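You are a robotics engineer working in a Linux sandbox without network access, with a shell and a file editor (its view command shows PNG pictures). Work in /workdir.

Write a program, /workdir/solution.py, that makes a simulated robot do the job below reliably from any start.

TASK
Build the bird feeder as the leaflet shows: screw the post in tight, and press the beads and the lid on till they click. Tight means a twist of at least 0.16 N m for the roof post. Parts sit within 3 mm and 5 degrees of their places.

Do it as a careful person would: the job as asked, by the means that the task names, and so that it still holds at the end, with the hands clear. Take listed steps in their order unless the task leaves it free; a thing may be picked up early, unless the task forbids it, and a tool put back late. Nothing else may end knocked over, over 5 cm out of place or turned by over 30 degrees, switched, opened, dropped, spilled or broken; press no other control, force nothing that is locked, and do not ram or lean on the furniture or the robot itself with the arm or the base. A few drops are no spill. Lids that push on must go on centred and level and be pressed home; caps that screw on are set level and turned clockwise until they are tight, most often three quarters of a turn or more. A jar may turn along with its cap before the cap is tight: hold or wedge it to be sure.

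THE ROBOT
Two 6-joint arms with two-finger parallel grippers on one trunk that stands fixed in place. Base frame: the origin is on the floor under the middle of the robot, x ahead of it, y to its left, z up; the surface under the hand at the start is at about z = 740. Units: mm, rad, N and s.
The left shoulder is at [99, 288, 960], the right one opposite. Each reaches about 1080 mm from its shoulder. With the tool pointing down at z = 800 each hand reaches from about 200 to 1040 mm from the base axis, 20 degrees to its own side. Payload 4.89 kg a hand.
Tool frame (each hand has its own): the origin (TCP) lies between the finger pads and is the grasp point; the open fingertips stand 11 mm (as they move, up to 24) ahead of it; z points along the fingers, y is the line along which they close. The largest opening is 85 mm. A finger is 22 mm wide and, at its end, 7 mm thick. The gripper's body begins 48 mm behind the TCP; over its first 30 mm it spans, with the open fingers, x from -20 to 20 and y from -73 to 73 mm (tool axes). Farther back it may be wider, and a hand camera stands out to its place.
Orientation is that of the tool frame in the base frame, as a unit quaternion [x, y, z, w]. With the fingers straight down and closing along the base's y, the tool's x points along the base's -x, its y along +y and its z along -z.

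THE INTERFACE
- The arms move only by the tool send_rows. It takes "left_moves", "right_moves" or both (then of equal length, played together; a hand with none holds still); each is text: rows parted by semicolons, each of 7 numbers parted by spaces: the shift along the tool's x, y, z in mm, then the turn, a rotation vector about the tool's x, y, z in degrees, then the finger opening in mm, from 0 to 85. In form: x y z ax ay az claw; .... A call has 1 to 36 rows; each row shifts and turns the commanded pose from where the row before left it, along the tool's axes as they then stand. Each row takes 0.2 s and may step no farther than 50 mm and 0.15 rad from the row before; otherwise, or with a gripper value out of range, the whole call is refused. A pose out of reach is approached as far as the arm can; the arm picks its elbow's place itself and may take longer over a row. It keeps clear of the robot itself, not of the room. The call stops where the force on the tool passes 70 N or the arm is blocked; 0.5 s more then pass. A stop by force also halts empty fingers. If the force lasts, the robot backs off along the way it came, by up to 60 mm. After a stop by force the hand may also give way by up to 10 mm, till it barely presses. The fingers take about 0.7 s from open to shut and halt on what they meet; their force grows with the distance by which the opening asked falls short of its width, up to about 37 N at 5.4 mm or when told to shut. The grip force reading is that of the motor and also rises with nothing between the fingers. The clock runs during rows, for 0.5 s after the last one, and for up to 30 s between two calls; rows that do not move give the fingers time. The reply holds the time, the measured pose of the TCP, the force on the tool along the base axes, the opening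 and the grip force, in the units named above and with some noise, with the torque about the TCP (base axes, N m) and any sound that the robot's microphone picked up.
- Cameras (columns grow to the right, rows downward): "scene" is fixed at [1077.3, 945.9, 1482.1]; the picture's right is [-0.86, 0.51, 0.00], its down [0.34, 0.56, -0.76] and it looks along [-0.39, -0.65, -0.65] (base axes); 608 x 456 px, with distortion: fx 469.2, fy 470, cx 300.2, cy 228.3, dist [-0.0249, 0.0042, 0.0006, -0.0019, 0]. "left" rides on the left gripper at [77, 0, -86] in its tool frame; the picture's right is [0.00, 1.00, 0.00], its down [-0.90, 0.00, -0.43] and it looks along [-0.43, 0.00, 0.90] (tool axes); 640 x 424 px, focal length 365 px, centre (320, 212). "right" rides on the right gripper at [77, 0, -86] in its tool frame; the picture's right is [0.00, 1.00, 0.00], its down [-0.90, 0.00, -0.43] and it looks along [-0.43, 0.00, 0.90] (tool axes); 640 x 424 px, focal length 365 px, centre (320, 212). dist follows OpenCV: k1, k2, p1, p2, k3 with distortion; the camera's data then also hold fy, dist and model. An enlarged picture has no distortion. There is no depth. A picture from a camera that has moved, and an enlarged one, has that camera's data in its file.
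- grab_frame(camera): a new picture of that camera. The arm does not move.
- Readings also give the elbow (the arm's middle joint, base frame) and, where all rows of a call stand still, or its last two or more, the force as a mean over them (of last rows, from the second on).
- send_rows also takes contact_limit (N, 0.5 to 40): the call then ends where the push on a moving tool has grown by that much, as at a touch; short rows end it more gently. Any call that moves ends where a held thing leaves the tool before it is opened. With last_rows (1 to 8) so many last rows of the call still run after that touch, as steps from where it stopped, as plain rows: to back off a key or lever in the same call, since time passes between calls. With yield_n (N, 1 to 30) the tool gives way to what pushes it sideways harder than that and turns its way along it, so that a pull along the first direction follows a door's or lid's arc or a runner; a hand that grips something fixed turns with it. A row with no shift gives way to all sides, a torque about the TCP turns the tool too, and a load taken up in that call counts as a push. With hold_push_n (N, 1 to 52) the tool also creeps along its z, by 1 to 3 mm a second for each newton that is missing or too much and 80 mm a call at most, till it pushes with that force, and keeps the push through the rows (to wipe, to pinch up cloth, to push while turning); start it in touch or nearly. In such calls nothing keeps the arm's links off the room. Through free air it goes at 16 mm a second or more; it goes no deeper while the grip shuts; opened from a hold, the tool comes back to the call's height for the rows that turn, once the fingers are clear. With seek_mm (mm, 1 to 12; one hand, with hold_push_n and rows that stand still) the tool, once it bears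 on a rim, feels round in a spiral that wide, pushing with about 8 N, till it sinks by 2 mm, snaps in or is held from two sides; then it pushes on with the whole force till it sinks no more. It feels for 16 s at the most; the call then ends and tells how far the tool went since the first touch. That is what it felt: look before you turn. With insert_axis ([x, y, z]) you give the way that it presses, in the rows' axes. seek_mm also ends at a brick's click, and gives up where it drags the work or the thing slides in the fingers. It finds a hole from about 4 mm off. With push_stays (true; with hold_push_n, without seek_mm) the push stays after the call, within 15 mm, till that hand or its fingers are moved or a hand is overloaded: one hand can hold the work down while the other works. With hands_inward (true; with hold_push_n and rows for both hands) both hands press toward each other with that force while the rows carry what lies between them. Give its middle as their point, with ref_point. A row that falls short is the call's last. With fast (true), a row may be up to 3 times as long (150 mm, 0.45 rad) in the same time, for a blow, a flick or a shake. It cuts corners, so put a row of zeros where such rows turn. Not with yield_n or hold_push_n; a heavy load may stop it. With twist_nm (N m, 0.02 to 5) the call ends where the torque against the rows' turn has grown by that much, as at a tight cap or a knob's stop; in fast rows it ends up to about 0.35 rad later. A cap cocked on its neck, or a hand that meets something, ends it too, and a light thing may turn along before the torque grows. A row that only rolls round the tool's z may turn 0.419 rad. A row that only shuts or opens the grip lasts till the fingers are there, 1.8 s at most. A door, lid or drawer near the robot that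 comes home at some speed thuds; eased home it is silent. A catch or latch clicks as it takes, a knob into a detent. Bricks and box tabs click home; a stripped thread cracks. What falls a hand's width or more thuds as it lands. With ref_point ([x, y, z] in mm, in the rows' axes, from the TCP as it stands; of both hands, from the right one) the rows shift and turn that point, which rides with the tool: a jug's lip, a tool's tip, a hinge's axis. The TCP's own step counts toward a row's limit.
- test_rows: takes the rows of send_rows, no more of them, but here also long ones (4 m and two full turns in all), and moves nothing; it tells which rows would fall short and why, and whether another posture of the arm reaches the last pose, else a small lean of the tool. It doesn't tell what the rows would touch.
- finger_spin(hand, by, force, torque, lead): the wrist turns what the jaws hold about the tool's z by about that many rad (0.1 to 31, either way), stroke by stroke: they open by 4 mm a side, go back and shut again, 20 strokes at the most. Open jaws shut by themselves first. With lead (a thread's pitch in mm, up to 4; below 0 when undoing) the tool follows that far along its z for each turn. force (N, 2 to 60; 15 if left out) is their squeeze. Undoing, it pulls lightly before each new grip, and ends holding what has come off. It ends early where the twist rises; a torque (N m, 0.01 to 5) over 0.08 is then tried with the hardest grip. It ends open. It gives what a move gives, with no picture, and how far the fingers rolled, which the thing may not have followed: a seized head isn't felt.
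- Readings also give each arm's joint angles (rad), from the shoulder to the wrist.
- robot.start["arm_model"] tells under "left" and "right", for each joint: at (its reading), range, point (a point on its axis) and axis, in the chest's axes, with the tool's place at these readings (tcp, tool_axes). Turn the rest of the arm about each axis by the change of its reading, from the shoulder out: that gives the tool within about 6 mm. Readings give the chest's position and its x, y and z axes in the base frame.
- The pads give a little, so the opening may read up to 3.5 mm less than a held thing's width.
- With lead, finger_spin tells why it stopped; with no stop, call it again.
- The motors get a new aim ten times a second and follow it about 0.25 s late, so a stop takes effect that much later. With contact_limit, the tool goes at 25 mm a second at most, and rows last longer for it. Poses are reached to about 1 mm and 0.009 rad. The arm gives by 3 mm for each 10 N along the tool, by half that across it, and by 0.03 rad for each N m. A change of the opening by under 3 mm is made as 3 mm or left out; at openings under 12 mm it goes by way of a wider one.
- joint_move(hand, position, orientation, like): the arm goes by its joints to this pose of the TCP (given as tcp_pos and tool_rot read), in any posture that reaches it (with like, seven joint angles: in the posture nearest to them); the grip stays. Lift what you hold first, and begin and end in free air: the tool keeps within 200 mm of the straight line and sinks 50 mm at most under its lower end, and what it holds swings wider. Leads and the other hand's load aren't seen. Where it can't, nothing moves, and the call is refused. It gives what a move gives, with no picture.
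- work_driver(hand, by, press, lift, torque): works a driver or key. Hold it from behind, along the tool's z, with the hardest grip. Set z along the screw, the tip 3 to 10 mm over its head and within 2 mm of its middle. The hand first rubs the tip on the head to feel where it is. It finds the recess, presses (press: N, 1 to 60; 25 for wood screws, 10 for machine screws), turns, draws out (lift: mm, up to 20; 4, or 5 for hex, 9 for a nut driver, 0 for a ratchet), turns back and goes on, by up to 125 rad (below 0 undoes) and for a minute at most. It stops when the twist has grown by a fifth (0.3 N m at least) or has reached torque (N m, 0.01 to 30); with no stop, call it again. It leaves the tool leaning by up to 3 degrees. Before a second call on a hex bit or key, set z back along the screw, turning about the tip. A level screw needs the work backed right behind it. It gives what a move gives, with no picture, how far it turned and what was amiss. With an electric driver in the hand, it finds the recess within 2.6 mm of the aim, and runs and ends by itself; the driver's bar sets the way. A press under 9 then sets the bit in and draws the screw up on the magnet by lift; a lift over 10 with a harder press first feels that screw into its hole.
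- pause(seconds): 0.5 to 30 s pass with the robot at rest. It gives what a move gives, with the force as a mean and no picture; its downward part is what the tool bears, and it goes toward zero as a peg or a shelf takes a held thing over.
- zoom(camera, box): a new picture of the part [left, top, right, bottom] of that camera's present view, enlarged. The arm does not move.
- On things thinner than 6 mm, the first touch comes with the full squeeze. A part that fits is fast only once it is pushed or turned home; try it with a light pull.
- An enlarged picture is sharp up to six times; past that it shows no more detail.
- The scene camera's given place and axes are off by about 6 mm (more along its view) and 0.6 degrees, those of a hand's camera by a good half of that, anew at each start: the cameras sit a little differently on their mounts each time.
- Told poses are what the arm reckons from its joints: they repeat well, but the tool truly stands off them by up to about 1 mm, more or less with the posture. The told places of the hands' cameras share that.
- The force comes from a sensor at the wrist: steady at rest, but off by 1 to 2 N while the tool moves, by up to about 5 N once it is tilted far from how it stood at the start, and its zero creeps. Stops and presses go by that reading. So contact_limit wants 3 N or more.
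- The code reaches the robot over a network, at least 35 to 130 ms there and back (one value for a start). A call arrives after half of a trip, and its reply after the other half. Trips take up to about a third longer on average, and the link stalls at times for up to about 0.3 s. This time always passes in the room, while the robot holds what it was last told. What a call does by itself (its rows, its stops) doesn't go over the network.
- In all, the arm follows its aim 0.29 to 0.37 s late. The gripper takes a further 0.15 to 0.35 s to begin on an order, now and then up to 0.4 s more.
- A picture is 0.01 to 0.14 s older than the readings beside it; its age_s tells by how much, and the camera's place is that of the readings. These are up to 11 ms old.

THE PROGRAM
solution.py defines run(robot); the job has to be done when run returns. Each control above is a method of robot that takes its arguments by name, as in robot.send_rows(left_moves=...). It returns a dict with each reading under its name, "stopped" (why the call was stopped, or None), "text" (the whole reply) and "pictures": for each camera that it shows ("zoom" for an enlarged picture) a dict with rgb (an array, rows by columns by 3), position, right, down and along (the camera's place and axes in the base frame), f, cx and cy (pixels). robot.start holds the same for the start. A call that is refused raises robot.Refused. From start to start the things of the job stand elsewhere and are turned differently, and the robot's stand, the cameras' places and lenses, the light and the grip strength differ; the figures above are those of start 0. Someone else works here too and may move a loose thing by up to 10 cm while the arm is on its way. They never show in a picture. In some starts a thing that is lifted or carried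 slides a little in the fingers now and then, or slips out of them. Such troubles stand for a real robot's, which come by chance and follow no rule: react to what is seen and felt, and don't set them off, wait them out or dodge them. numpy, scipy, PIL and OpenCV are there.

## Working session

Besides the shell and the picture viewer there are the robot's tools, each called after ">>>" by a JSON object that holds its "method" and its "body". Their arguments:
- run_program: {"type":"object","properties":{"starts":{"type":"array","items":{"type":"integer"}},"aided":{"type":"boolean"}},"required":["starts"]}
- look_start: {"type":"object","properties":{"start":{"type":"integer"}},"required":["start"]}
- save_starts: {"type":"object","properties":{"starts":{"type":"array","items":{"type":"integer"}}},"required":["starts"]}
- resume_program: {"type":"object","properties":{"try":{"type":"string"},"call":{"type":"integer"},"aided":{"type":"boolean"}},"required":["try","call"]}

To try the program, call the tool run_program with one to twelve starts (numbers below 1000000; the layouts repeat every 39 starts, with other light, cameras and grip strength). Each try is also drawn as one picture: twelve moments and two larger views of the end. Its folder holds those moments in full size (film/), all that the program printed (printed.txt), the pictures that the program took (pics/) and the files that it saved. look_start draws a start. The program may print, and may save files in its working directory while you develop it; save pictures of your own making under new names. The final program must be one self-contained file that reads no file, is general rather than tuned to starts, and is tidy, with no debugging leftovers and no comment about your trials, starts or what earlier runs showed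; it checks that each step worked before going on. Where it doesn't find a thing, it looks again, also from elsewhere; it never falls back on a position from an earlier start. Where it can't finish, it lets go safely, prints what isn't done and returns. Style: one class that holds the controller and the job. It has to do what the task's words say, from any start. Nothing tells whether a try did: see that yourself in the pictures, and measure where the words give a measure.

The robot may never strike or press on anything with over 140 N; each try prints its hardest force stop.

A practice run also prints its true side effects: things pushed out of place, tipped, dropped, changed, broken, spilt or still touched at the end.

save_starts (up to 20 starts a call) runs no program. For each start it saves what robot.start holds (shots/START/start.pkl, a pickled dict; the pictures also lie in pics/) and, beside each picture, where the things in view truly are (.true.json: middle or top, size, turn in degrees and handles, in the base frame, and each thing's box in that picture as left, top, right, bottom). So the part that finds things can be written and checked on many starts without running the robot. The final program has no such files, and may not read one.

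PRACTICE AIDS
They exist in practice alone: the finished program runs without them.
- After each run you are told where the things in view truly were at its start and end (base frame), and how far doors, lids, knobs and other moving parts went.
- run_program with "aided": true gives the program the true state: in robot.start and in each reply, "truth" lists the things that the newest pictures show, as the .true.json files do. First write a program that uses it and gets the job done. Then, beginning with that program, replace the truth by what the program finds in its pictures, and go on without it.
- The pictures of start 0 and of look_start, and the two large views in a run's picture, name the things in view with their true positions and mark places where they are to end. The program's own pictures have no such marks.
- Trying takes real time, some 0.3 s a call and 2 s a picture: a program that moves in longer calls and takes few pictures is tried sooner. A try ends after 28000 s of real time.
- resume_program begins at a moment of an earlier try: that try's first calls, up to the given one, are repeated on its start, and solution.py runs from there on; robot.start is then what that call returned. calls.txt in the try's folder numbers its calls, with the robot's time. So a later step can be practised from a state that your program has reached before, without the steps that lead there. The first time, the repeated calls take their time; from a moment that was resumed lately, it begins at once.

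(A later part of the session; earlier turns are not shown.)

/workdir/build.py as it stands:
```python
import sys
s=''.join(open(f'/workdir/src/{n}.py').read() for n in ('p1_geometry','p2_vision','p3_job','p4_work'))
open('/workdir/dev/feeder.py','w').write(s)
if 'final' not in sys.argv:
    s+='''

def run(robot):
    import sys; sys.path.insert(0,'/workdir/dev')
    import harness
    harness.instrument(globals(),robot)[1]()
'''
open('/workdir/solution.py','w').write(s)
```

```bash
cd /workdir && cat src/p4_work.py
```

```text
    # ------------------------------------------------------------ planning

    def strain(self, hand, tool, opening, part, lift):
        """How awkward it is to come down to a tool pose from lift mm above; inf if it can't be."""
        if (joints_for(hand, raised(tool, lift)) is None
                or any((np.abs(tool - bump) < [0.15, 0.15, 0.15, 8]).all() for bump in self.bumps)):
            return np.inf
        found = self.room(hand, tool, opening, part)
        tips = apply(tool, skin("gripper", int(max(opening - PLAY, 0))))[:, 2].min()
        if found is None or found.min() < 1.5 or tips < TABLE + 0.3:
            return np.inf
        joints = joints_for(hand, tool)
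        return (4 * ((1 - found / 15) ** 2).sum() + 8 * abs(tool[2, 1]) + 0.15 * abs(joints[5])
                + 2 * max(0.8 - joints[2], 0))

    def easiest(self, hand, part, poses, hold):
        """(strain, pose) of the best among the part's poses and their likes, held like this."""
        options = []
        for pose in poses:
            on_board = pose[2, 3] > TABLE + 5 and upright(pose)
            lift = TABLE + ENTRY[part.kind][0] + 15 - pose[2, 3] if on_board else HOVER
            way, opening = distance(pose, part.pose) / 400, HOLDS[part.kind][0] + PLAY
            options += [(way + self.strain(hand, like @ hold, opening, part, lift), like)
                        for like in like_poses(part.kind, pose)]
        return min(options, key=lambda option: option[0], default=(np.inf, None))

    def plan(self, hand, part, targets, holds):
        """The best way to take a part for one of the targets, as (its pose, the hold), or None."""
        least, best = np.inf, None
        for cost, hold in holds:
            if cost < least:
                strain, pose = self.easiest(hand, part, [part.pose], hold)
                if cost + strain < least:
                    cost += strain + self.easiest(hand, part, targets, hold)[0]
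                    if cost < least:
                        least, best = cost, (pose, hold)
        return best

    def free_seats(self, kind):
        seats = [frame(x, y, z, rz=heading) for x, y, z, heading in STEPS[kind]]
        return [self.board.pose @ seat for seat in seats
                if all(distance(seat, part.seat) > 5 for part in self.fitted(kind))]

    def can_seat(self, part):
        """Whether the main hand could bring a part like this to one of its seats."""
        seats = self.free_seats(part.kind)
        return any(self.easiest(self.main, part, seats, hold)[0] < np.inf
                   for _, hold in grasps(part.kind, LEANS))

    def free_spots(self, part, hand):
        """Open places among the parts' own, which this hand and the main one reach with ease."""
        axes = [np.arange(axis.min(), axis.max(), 20) for axis in self.worktop.T]
        spots = np.array(list(product(*axes)))
        spots = spots[self.outside(spots) < -25]
        obstacles = self.obstacles(part)
        size = np.hypot(*skin(part.kind)[:, :2].T).max()
        costs = np.array([size + 70 - gaps(np.array([[*spot, TABLE]]), obstacles, size + 70).min()
                          for spot in spots]) * 4
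        costs += 0.2 * np.linalg.norm(spots - part.pose[:2, 3], axis=1)
        for name in {hand, self.main}:
            reach = np.linalg.norm(spots - (ARM_BASE * MIRROR[name])[:2], axis=1)
            costs += np.maximum(np.abs(reach - 650) - 130, 0)
        chosen = []
        for spot in spots[np.argsort(costs)]:
            if len(chosen) < 8 and all(np.linalg.norm(spot - other) > 50 for other in chosen):
                chosen.append(spot)
        return chosen

    def open_poses(self, part, poses):
        obstacles = self.obstacles(part)
        return [pose for pose in poses
                if gaps(apply(pose, skin(part.kind)), obstacles, 15).min() >= 12]

    def handy(self, part, poses, targets, holds):
        """The best of the poses for the main hand to take the part from, for one of the targets."""
        holds = [hold for _, hold in holds
                 if self.easiest(self.main, part, targets, hold)[0] < np.inf][:4]
        strains = [min((self.easiest(self.main, part, [pose], hold)[0] for hold in holds),
                       default=np.inf) for pose in poses]
        return [poses[i] for i in np.argsort(strains)[:20] if strains[i] < np.inf]

    def standing_poses(self, part, spots):
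        """Ways to stand a part at the spots, if possible such that it can be fitted from there."""
        kind, headings = part.kind, range(0, 180, 30) if part.kind in BOXES else (0,)
        poses = self.open_poses(part, [resting(kind, spot, 0, heading * DEG)
                                       for spot, heading in product(spots, headings)])
        return self.handy(part, poses, self.free_seats(kind), grasps(kind, LEANS)) or poses

    def lying_poses(self, part, spots):
        """Ways to lay a part down at the spots from which it can then be stood up."""
        kind = part.kind
        poses = self.open_poses(part, [resting(kind, spot, RESTS[kind][0], heading * DEG)
                                       for spot, heading in product(spots, range(0, 360, 30))])
        return self.handy(part, poses, self.standing_poses(part, spots), side_grasps(kind, SLANTS))

    # ------------------------------------------------------------ taking and holding

    def still_held(self):
        """Whether the part is still between the fingers. If not, its place is unknown."""
        if self.reading("opening") < 4:
            self.lose_held()
        return self.held is not None

    def well_held(self):
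        """Whether the fingers have the part where it is as wide as it should be."""
        if not self.still_held():
            return False
        width = HOLDS[self.held.kind][0]
        return abs(self.reading("opening") - width) < max(5, width / 5)

    def fetch(self, hand, part, targets, holds):
        """Picks a part up. None if this hand has no way to, else whether it now holds it."""
        width, chosen = HOLDS[part.kind][0], None
        for _ in range(4):
            if chosen is None:
                chosen = self.plan(hand, part, targets(), holds)
                if chosen is None:
                    return None
                self.put(part, chosen[0])
                self.use(hand)
                if hand not in self.calibrated and not self.calibrate(part):
                    return False
            self.opening[hand] = width + PLAY
            hover = raised(part.pose @ chosen[1], HOVER)
            if not self.travel(hover):
                return False
            if not among(part, self.observe(self.look())):
                self.forget(part)
                return False
            if on_side(part.pose) and part.pose[:3, 2] @ chosen[0][:3, 2] < 0:
                chosen = None
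                continue
            goal = part.pose @ chosen[1]
            if self.strain(hand, goal, width + PLAY, part, HOVER) == np.inf:
                chosen = None
            elif distance(goal, hover) < 15:
                break
        else:
            return False
        near = raised(goal, 35)
        self.send(straight(self.tool, near, 20) + straight(near, goal, 4) + [goal], contact_limit=6)
        if self.tool[2, 3] > goal[2, 3] + 3:
            self.bumps.append(goal)
            self.rise(HOVER)
            return False
        part.as_taken = part.in_hand = inverse(chosen[1])
        part.in_hand[[0, 2], 3] = (inverse(self.tool) @ part.pose)[[0, 2], 3]
        self.fingers(0)
        self.held = part
        if self.well_held():
            self.rise(CARRY)
            if self.still_held():
                return self.well_held()
        self.lose_held()
        self.fingers(width + PLAY)
        self.rise(HOVER)
        return False

    def measure_hold(self):
        """Sees how the held part lies in the fingers. False if that is not clear."""
        part, tool = self.held, self.tool
        pose = tool @ part.as_taken
        view = self.look_closely(part.kind, middle_of(part.kind, pose))
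        grip = tool @ frame(z=apply(part.as_taken, np.array([0, 0, HOLDS[part.kind][1]]))[2])
        pose = locate_held(view, part.kind, pose, grip)
        if pose is not None:
            part.in_hand = inverse(tool) @ pose
        return pose is not None

    def let_go(self, pose, lift):
        part, self.held = self.held, None
        self.put(part, pose)
        self.fingers(HOLDS[part.kind][0] + PLAY)
        self.rise(lift)

    def set_down(self, targets):
        """Stands the held part on the table at the best of the targets."""
        part = self.held
        for _ in range(3):
            strain, pose = self.easiest(self.hand, part, self.open_poses(part, targets),
                                        inverse(part.in_hand))
            if strain == np.inf or not self.still_held():
                return False
            arrived = self.travel(raised(pose @ inverse(part.in_hand), CARRY))
            if not self.still_held():
                return False
            above = 6 if self.well_held() and self.measure_hold() else CARRY
            self.observe(self.look())
            if arrived and self.open_poses(part, [pose]):
                self.settle(raised(pose @ inverse(part.in_hand), above))
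                if self.lower(above + 14, force=3) and self.still_held():
                    self.let_go(pose, HOVER + 20)
                    self.observe(self.look())
                    part.doubted = self.dropped
                    return True
                self.rise(CARRY)
                targets = [target for target in targets if distance(target, pose) > 40]
        return False

    def new_place(self, part, hand, aim):
        """The targets and the holds by which a part is to stand, to lie such that it can be
        stood up, or just to get into the open."""
        kind, spots = part.kind, self.free_spots(part, hand)
        tilt = np.arccos(np.clip(part.pose[2, 2], -1, 1)) / DEG
        if aim == "stand":
            holds = grasps(kind, LEANS) if upright(part.pose) else side_grasps(kind, SLANTS)
            return self.standing_poses(part, spots), holds
        if aim == "lie":
            holds = (side_grasps(kind, (90, 75, 105, 60)) + pinches(kind, tilt)
                     if on_side(part.pose) else side_grasps(kind, (135, 130, 140, 125)))
            return self.lying_poses(part, spots), holds
        poses = [resting(kind, spot, tilt, heading * DEG)
                 for spot, heading in product(spots[:4], range(0, 360, 90))]
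        return self.open_poses(part, poses), pinches(kind, tilt)

    def rearrange(self, part):
        """Stands a part up, or brings it to an open place. None if neither hand has a way to."""
        standing = upright(part.pose)
        if part.kind in BOXES and not standing:
            return self.tip_over(part)
        aims = ("stand",) if standing else ("stand", "lie", "free")
        for aim, hand in product(aims, sorted(MIRROR, key=lambda name: name != self.main)):
            targets, holds = self.new_place(part, hand, aim)
            holding = self.fetch(hand, part, lambda: targets, holds)
            if holding is not None:
                part.moved = True
                return holding and self.set_down(targets)
        return None

    def tip_over(self, rail):
        """Lays a rail flat that stands on its edge. None if there is no room for that."""
        thickness, options = height_of(rail.kind), []
        axis = rail.pose @ frame(z=thickness / 2, rx=-np.sign(rail.pose[2, 1]) * np.pi / 2)
        for along, turn, side in product((0, 25, -25, 45, -45), (0, np.pi), (1, -1)):
            start = axis @ pointing((along, 0, 4), turn) @ frame(z=-fingertip(thickness))
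            lower_edge = axis @ frame(y=-side * thickness / 2, z=-HOLDS[rail.kind][0] / 2)
            end = raised(shifted(start, lower_edge, [0, 0, 0, side * 50 * DEG, 0, 0]), 4)
            strain = sum(self.strain(self.main, tool, thickness + PLAY, rail, HOVER)
                         for tool in (start, end))
            options.append((strain + abs(along) / 20, start, end))
        strain, start, end = min(options, key=lambda option: option[0])
        if strain == np.inf:
            return None
        self.use(self.main)
        self.opening[self.hand] = thickness + PLAY
        if self.travel(raised(start, HOVER)) and not self.lower(HOVER, 4, 6):
            self.fingers(0)
            self.move(end, 4)
            self.lower(10, force=3)
            self.fingers(thickness + 4)
            self.move(self.tool @ frame(z=-20), 4)
        self.rise(HOVER)
        self.forget(rail)
        return True

    def nudge(self, part):
        """Pushes a part into the open with the shut fingertips."""
        middle, length = middle_of(part.kind, part.pose), 30 + size_of(part.kind) / 3
        points = apply(part.pose, skin(part.kind)) - middle
        obstacles = self.obstacles(part)
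        options = []
        levels = [3] + [BOARD_TOP + 2] * int(np.ptp(points[:, 2]) > BOARD_TOP + 6)
        for heading, side, level in product(np.arange(0, 360, 15) * DEG, (90, -90), levels):
            way, across = frame(rz=heading)[:3, :2].T
            back = (points @ way)[np.abs(points @ across) < 11].min()
            tips = middle + way * (back - 13) + [0, 0, points[:, 2].min() + level]
            start = pointing(tips, heading + side * DEG) @ frame(z=-fingertip(0))
            end = frame(*way * (length + 6)) @ start
            front = middle + points[points @ way > 0] + [0, 0, 3]
            room = [gaps(front + way * by, obstacles, 30).min() for by in np.linspace(0, length, 6)]
            outside = self.outside(middle + way * length)
            strain = max(self.strain(self.main, tool, 0, part, HOVER) for tool in (start, end))
            if min(room) > min(room[0], 3) - 2 and strain < np.inf:
                options.append((strain + level - room[-1] + max(outside + 40, 0), start, end))
        if not options:
            return False
        _, start, end = min(options, key=lambda option: option[0])
        self.use(self.main)
        if not self.travel(raised(start, HOVER)):
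            return False
        self.fingers(0)
        if not self.lower(HOVER, 4, 6):
            self.move(end, 4, contact_limit=8)
        self.rise(HOVER)
        self.forget(part)
        return True

    def helpful_pull(self, part, lengths):
        """A clear shift of the board that brings a part's seat into reach, or None."""
        here = self.board.pose
        toward = unit((ARM_BASE * MIRROR[self.main] - here[:3, 3]) * [1, 1, 0])
        obstacles = self.obstacles(self.board, *(t for t in self.things if t.seat is not None))
        for length, turn in product(lengths, (0, 30, -30, 60, -60)):
            way = apply(frame(rz=turn * DEG), toward)
            if all(gaps(apply(frame(*way * by) @ here, skin("board")), obstacles, 5).min() >= 5
                   for by in range(15, length + 5, 15)):
                self.put(self.board, frame(*way * (length - 15)) @ here)
                helps = self.can_seat(part)
                self.put(self.board, here)
                if helps:
                    return frame(*way * length)
        return None

    def pull_board(self, part, lengths):
        """Slides the board nearer by its post, for a part's sake. None if that is no help."""
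        shift = self.helpful_pull(part, lengths) if self.fitted("post") else None
        if shift is None:
            return None
        post, opening = self.fitted("post")[0], HOLDS["post"][0] + PLAY
        chosen = self.plan(self.main, post, [shift @ post.pose], grasps("post", LEANS))
        if chosen is None:
            return None
        on_board = inverse(self.board.pose) @ chosen[0] @ chosen[1]
        self.use(self.main)
        self.opening[self.hand] = opening
        if not self.travel(raised(self.board.pose @ on_board, HOVER)):
            return False
        self.observe(self.look())
        if distance(self.tool, self.board.pose @ on_board) < 3 and not self.lower(HOVER, 4, 6):
            self.fingers(0)
            start = self.tool
            self.move(shift @ start, 4, contact_limit=15)
            self.put(self.board, frame(*(self.tool - start)[:2, 3]) @ self.board.pose)
            self.fingers(opening)
        self.rise(HOVER)
        self.observe(self.look())
        return True

    def clear_round(self, centre):
        """Moves away a part that stands close to a thing. None if there is none to move."""
        near = [(gaps(apply(part.pose, skin(part.kind)), centre.columns, 60).min(), part)
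                for part in self.loose() if part is not centre and not part.moved]
        return first_answer(partial(self.rearrange, part)
                            for gap, part in sorted(near, key=lambda pair: pair[0]) if gap < 60)

    def make_way(self, part):
        """Where the main hand has no way with a part: looks again, then makes room at the part
        or at its seat, whichever lacks it."""
        if not part.failures and upright(part.pose):
            for thing in (self.board, part):
                self.overlook(thing.pose[:3, 3], away=330)
            return False
        if self.can_seat(part):
            return first_answer(partial(remedy, part)
                                for remedy in (self.rearrange, self.clear_round, self.nudge))
        return first_answer([partial(self.pull_board, part, (30, 45)),
                             partial(self.clear_round, self.board),
                             partial(self.pull_board, part, (80, 120))])

    # ------------------------------------------------------------ fitting

    def lookout(self, over):
        """The tool pose at or near this one that shows most of the board past the held part."""
        part, options, best = self.held, [], (-np.inf, None)
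        sides, across = (0, 90, -90, 160, -160, 230, -230), over[:3, 1]
        for back, side, up in product((0, 120, 240), sides, (0, 35, 70)):
            tool = frame(*across * side + np.cross([0, 0, back], across)) @ raised(over, up)
            cost = (np.linalg.norm([back, side, up]) + distance(tool, self.tool) / 4) / 2000
            options.append((cost, 18 if back or side else 0, tool))
        for cost, room, tool in sorted(options, key=lambda option: option[0]):
            if best[0] < 1.25 - cost and self.elbow_room(tool) > room:
                self.put(part, tool @ part.in_hand)
                view = imagined_view(tool, self.reading("opening"))
                share = lines_in(view, "board", self.board.pose, self.others(self.board))[1]
                merit = min(share, 0.25) + (share > 0.12) - cost
                best = max(best, (merit, tool), key=lambda option: option[0])
        return best[1]

    def take_aim(self, seat, above):
        """Brings the held part over its seat, and measures both the part and the board."""
        part = self.held
        for _ in range(4):
            before = self.board.pose
            tool = self.lookout(raised(before @ seat @ inverse(part.in_hand), above))
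            if tool is None:
                return False
            arrived = self.travel(tool)
            if not self.well_held():
                return False
            measured = arrived and self.measure_hold()
            if not among(self.board, self.observe(self.look())):
                self.overlook(before[:3, 3], away=350)
            elif measured and np.abs(self.board.pose - before)[:2, 3].max() < 12:
                over = raised(self.board.pose @ seat @ inverse(part.in_hand), above)
                return distance(over, self.tool) < 20 or self.travel(over)
        return False

    def set_on(self, part):
        """Lowers the held part onto a free seat as far as it goes by itself. Returns that seat."""
        seats = self.free_seats(part.kind)
        strain, pose = self.easiest(self.hand, part, seats, inverse(part.in_hand))
        if strain == np.inf:
            return None
        seat = inverse(self.board.pose) @ pose
        entry, short = ENTRY[part.kind]
        drop = entry - seat[2, 3]
        for _ in range(4):
            if not self.take_aim(seat, drop + 12):
                return None
            goal = self.board.pose @ seat @ inverse(part.in_hand)
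            self.settle(raised(goal, drop + 3))
            heights = np.r_[drop + 2:drop - 4:-1, drop - 4:short + 7:-3, short + 5:short - 9:-1]
            left = self.tool[2, 3] - goal[2, 3]
            for force in (4, 10, None):
                if force is None:
                    self.send([self.tool] * 2, hold_push_n=10, seek_mm=4,
                              insert_axis=(-self.tool[2, :3]).tolist())
                else:
                    self.send([raised(self.tool, height - left) for height in heights
                               if height < left], contact_limit=force)
                if not self.still_held():
                    return None
                left = self.tool[2, 3] - goal[2, 3]
                if left < short - 5:
                    break
                if left < short + 2.5:
                    return seat
            self.rise(drop + 8 + goal[2, 3] - self.tool[2, 3])
        return None

    def twist(self, axis):
        """The torque on the tool about an upright axis; it grows against a clockwise turn."""
        lever = (self.tool[:3, 3] - axis[:3, 3]) / 1000
        return (self.reading("torque") + np.cross(lever, self.reading("ft_force")))[2]

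    def bear_down(self, force):
        for _ in range(3):
            missing = force - self.reading("ft_force")[2]
            if missing > 2:
                self.move(raised(self.tool, -0.35 * missing), 1.0)

    def swings(self, axis, step, limit):
        """Tool poses ever further round an upright axis, for as long as the arm can follow."""
        poses = []
        while len(poses) * abs(step) < limit:
            pose = shifted(self.tool, axis, [0, 0, 0, 0, 0, step * (len(poses) + 1)])
            found = self.room(self.hand, pose, 40)
            if found is None or found.min() < 4:
                break
            poses.append(pose)
        return poses

    def screw_in(self, post):
        """Turns the post clockwise till it is tight. A push keeps the board from turning along."""
        axis, level = frame(*middle_of("post", self.tool @ post.in_hand)), self.tool[2, 3]
        turned, zero = 0.0, self.twist(axis)
        while turned < 16 * np.pi and self.still_held():
            self.bear_down(8)
            stroke = self.swings(axis, -0.08, 2 * np.pi)[:-6] or [self.tool]
            if self.send([raised(pose, -0.08 * LEAD * k) for k, pose in enumerate(stroke)],
                         twist_nm=0.08):
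                turned += 0.08 * max(len(stroke), 10)
            else:
                turned += 1
                self.bear_down(10)
                for _ in range(14):
                    self.send(self.swings(axis, -2.5 * DEG, 2 * DEG) * 2 or [self.tool])
                    if self.twist(axis) - zero > TIGHT:
                        return True
            self.fingers(HOLDS["post"][0] + PLAY)
            self.move(raised(self.tool, level - min(turned * LEAD, 5) - self.tool[2, 3]))
            self.send(self.swings(axis, 0.13, 2 * np.pi) or [self.tool])
            zero = self.twist(axis)
            self.fingers(0)
        return False

    def press_home(self, part):
        """Presses on a part with the shut fingertips till it clicks."""
        top = apply(part.pose, np.array([0, 0, height_of(part.kind) + ENTRY[part.kind][1]]))
        leans, yaws = np.arange(0, 41, 10) * DEG, np.arange(-180, 180, 15) * DEG
        tools = [(lean, pointing(top, yaw, lean) @ frame(x=-9.5 * (lean > 0), z=-fingertip(0)))
                 for lean, yaw in product(leans, yaws)]
        costs = [6 * lean + self.strain(self.hand, tool, 0, part, 30) for lean, tool in tools]
        if min(costs) == np.inf:
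            return False
        on_board = inverse(self.board.pose) @ tools[int(np.argmin(costs))][1]
        for force in (24, 32, 40):
            self.travel(raised(self.board.pose @ on_board, 30))
            self.fingers(0)
            self.observe(self.look())
            self.settle(raised(self.board.pose @ on_board, 4))
            self.lower(10 + 0.3 * force, force=force)
            self.rise(35)
            if "snap" in self.heard:
                return True
        return False

    def in_place(self, part):
        """Looks whether a part sits where it was fitted."""
        view = self.look()
        self.observe(view)
        others = self.others(part)
        pose = refine([view], part.kind, part.pose, frame(*middle_of(part.kind, part.pose)),
                      [2, 2, 1, 0, 0, 0.01 * (part.kind in BOXES)], others, (5, 3, 2))[0]
        share, score = judge(view, part.kind, pose, others)
        return share < 0.2 or (score > 0.8 * GOOD_FIT[part.kind] and distance(pose, part.pose) < 3)

    def mount_part(self, part):
        """Takes one part from the table to its seat. None if the main hand can't do that."""
        kind = part.kind
        if not upright(part.pose):
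            return None
        holding = self.fetch(self.main, part, lambda: self.free_seats(kind), grasps(kind, LEANS))
        if not holding:
            return holding
        self.heard = ""
        seat = self.set_on(part)
        if seat is None:
            return False
        loose = kind == "post" and not self.screw_in(part)
        if not self.still_held():
            self.rise(HOVER)
            return False
        self.let_go(self.board.pose @ seat, max(ENTRY[kind][0] - seat[2, 3] + 15, HOVER))
        if loose:
            raise RuntimeError("the post does not get tight")
        part.seat = seat
        if not self.in_place(part) or (kind in ("bead", "lid") and not self.press_home(part)):
            self.forget(part)
            return False
        return True

    def put_away(self):
        """Leaves whatever the hand still holds on the table."""
        if self.still_held():
            part = self.held
            self.put(part, self.tool @ part.in_hand)
            self.set_down(self.standing_poses(part, self.free_spots(part, self.hand)))
        if self.still_held():
            self.lower(self.tool[2, 3] - TABLE, 4)
            self.fingers(self.reading("opening") + PLAY)
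            self.lose_held()
            self.rise(HOVER)

    def do_step(self, kind):
        for _ in range(len(STEPS[kind]) + 12):
            if not self.free_seats(kind):
                break
            self.search(lambda: self.overview is not None or not self.missing())
            if not self.search(lambda: kind not in self.missing() or self.find_fallen(kind)):
                raise RuntimeError(f"a {kind} is not to be seen")
            part = min(self.loose(kind),
                       key=lambda thing: (thing.failures, distance(thing.pose, self.board.pose)))
            if part.doubted and not self.examine(kind, middle_of(kind, part.pose), part):
                continue
            done = self.mount_part(part)
            if not (self.make_way(part) if done is None else done):
                self.put_away()
                part.failures, part.doubted = part.failures + 1, True
        if self.free_seats(kind):
            raise RuntimeError(f"a {kind} could not be fitted")

    def build(self):
        try:
            self.get_bearings()
            for kind in STEPS:
                self.do_step(kind)
            self.park()
        except (RuntimeError, self.robot.Refused) as trouble:
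            self.put_away()
            undone = [kind for kind in STEPS if len(self.fitted(kind)) < len(STEPS[kind])]
            print(f"Stopped: {trouble}. Not fitted: {', '.join(undone)}.")
        else:
            print("The bird feeder is built.")


def run(robot):
    BirdFeeder(robot).build()
```

```bash
cd /workdir && sed -n 290,340p src/p2_vision.py; python3 build.py final; wc solution.py; awk 'length>100{print FILENAME": "FNR": "length}' solution.py; python3 -m pyflakes solution.py 2>&1 | head; python3 - <<'E'
import ast,re
s=open('/workdir/solution.py').read()
t=ast.parse(s)
names=[]
for n in ast.walk(t):
    if isinstance(n,(ast.FunctionDef,ast.ClassDef)): names.append(n.name)
for n in t.body:
    if isinstance(n,ast.Assign):
        for tg in n.targets:
            for m in ast.walk(tg):
                if isinstance(m,ast.Name): names.append(m.id)
    if isinstance(n,(ast.Import,ast.ImportFrom)):
        names+= [a.asname or a.name for a in n.names]
for nm in names:
    if len(re.findall(r'\b'+nm+r'\b',s))<2: print('unused',nm)
for a in set(re.findall(r'self\.(\w+)',s)):
    if len(re.findall(r'\.'+a+r'\b',s))<2 and ('def '+a) not in s: print('attr once',a)
print(re.findall(r'.*(?:truth|open\(|debug|start \d|trial).*',s))
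E
```

```text
        place, moved, _ = unpack(values)
        shown = [lines_in(view, kind, place, others)[0] for view in moved]
        edges = [nearest_edges(view, lines, place, reach) if len(lines) else
                 (np.zeros((0, 3)), np.zeros((0, 2)), np.zeros((0, 2)))
                 for view, lines in zip(moved, shown)]
        for _ in range(5):
            miss = misses(values)
            slopes = np.column_stack([misses(values + nudge) - miss
                                      for nudge in 1e-4 * np.eye(len(free))]) / 1e-4
            weighted = slopes.T * 0.3 / (1 + (4 * miss / reach) ** 2)
            values = values - np.linalg.solve(weighted @ slopes + np.eye(len(free)),
                                              weighted @ miss + values)
    place, _, change = unpack(values)
    return place, None if mount is None else mount + change


def judge(view, kind, pose, others, colour=0.25):
    """How much of a thing the view should show at this pose, and how well it does (0 to 1).
    A wrong colour costs this share of the score; glare can wash it out."""
    lines, share = lines_in(view, kind, pose, others)
    if len(lines) < 12:
        return 0.0, 0.0
    if kind in BOXES:
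        length, width, height = BOXES[kind]
        spots = block(np.linspace(-0.3, 0.3, 9) * length, (-width / 5, width / 5), [height])
    else:
        radius, height = {"post": (4, 85), "cup": (13, 44), "spool": (8.5, 28), "bead": (5, 11),
                          "lid": (65, 12)}[kind]
        spots = ring(0, 0, height, radius, 16)[:, :3]
    spots = apply(pose, spots)
    spots = spots[visible(view, spots, [other for other in others if other.kind != "board"])]
    tint = 1.0
    if len(spots) > 3:
        u, v = project(view, spots).round().astype(int).T
        tint = min(coloured(view, kind)[v, u].mean() / 0.5, 1)
    return share, support(view, lines, pose[None])[0] * (1 - colour * (1 - tint))


def locate(view, kind, pose, slack, others):
    """The pose of a thing that rests within slack mm of where it is thought to be."""
    swivel = min(slack / 70, 0.15) if kind in BOXES or on_side(pose) else 0
    found = []
    for turn in (0, np.pi) if kind == "post" and on_side(pose) else (0,):
        pivot = frame(*middle_of(kind, pose))
        place = sweep([view], kind, shifted(pose, pivot, [0, 0, 0, 0, 0, turn]), pivot,
                      np.array([slack, slack, 0, 0, 0, swivel]), others)
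        pivot = frame(*middle_of(kind, place))
        found.append(refine([view], kind, place, pivot, [4, 4, 0, 0, 0, swivel], others)[0])
    return max(found, key=lambda place: judge(view, kind, place, others)[1])


  2033  12405 100964 solution.py
python3.13: No module named pyflakes
unused __init__
[]
```

```bash
cd /workdir && python3 build.py final && tail -22 solution.py && grep -c harness solution.py; md5sum solution.py; cp solution.py tmp/final_candidate_1.py; ls shots | tr '\n' ' '; df -h /workdir | tail -1
```

```text
            if not (self.make_way(part) if done is None else done):
                self.put_away()
                part.failures, part.doubted = part.failures + 1, True
        if self.free_seats(kind):
            raise RuntimeError(f"a {kind} could not be fitted")

    def build(self):
        try:
            self.get_bearings()
            for kind in STEPS:
                self.do_step(kind)
            self.park()
        except (RuntimeError, self.robot.Refused) as trouble:
            self.put_away()
            undone = [kind for kind in STEPS if len(self.fitted(kind)) < len(STEPS[kind])]
            print(f"Stopped: {trouble}. Not fitted: {', '.join(undone)}.")
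        else:
            print("The bird feeder is built.")


def run(robot):
    BirdFeeder(robot).build()
0
f398c6b97fc49a6532cf597930b177ce  solution.py
0 1 10 11 12 13 14 15 16 17 18 19 2 3 4 5 6 7 8 9 /dev/vda        252G   19G   63G  23% /
```

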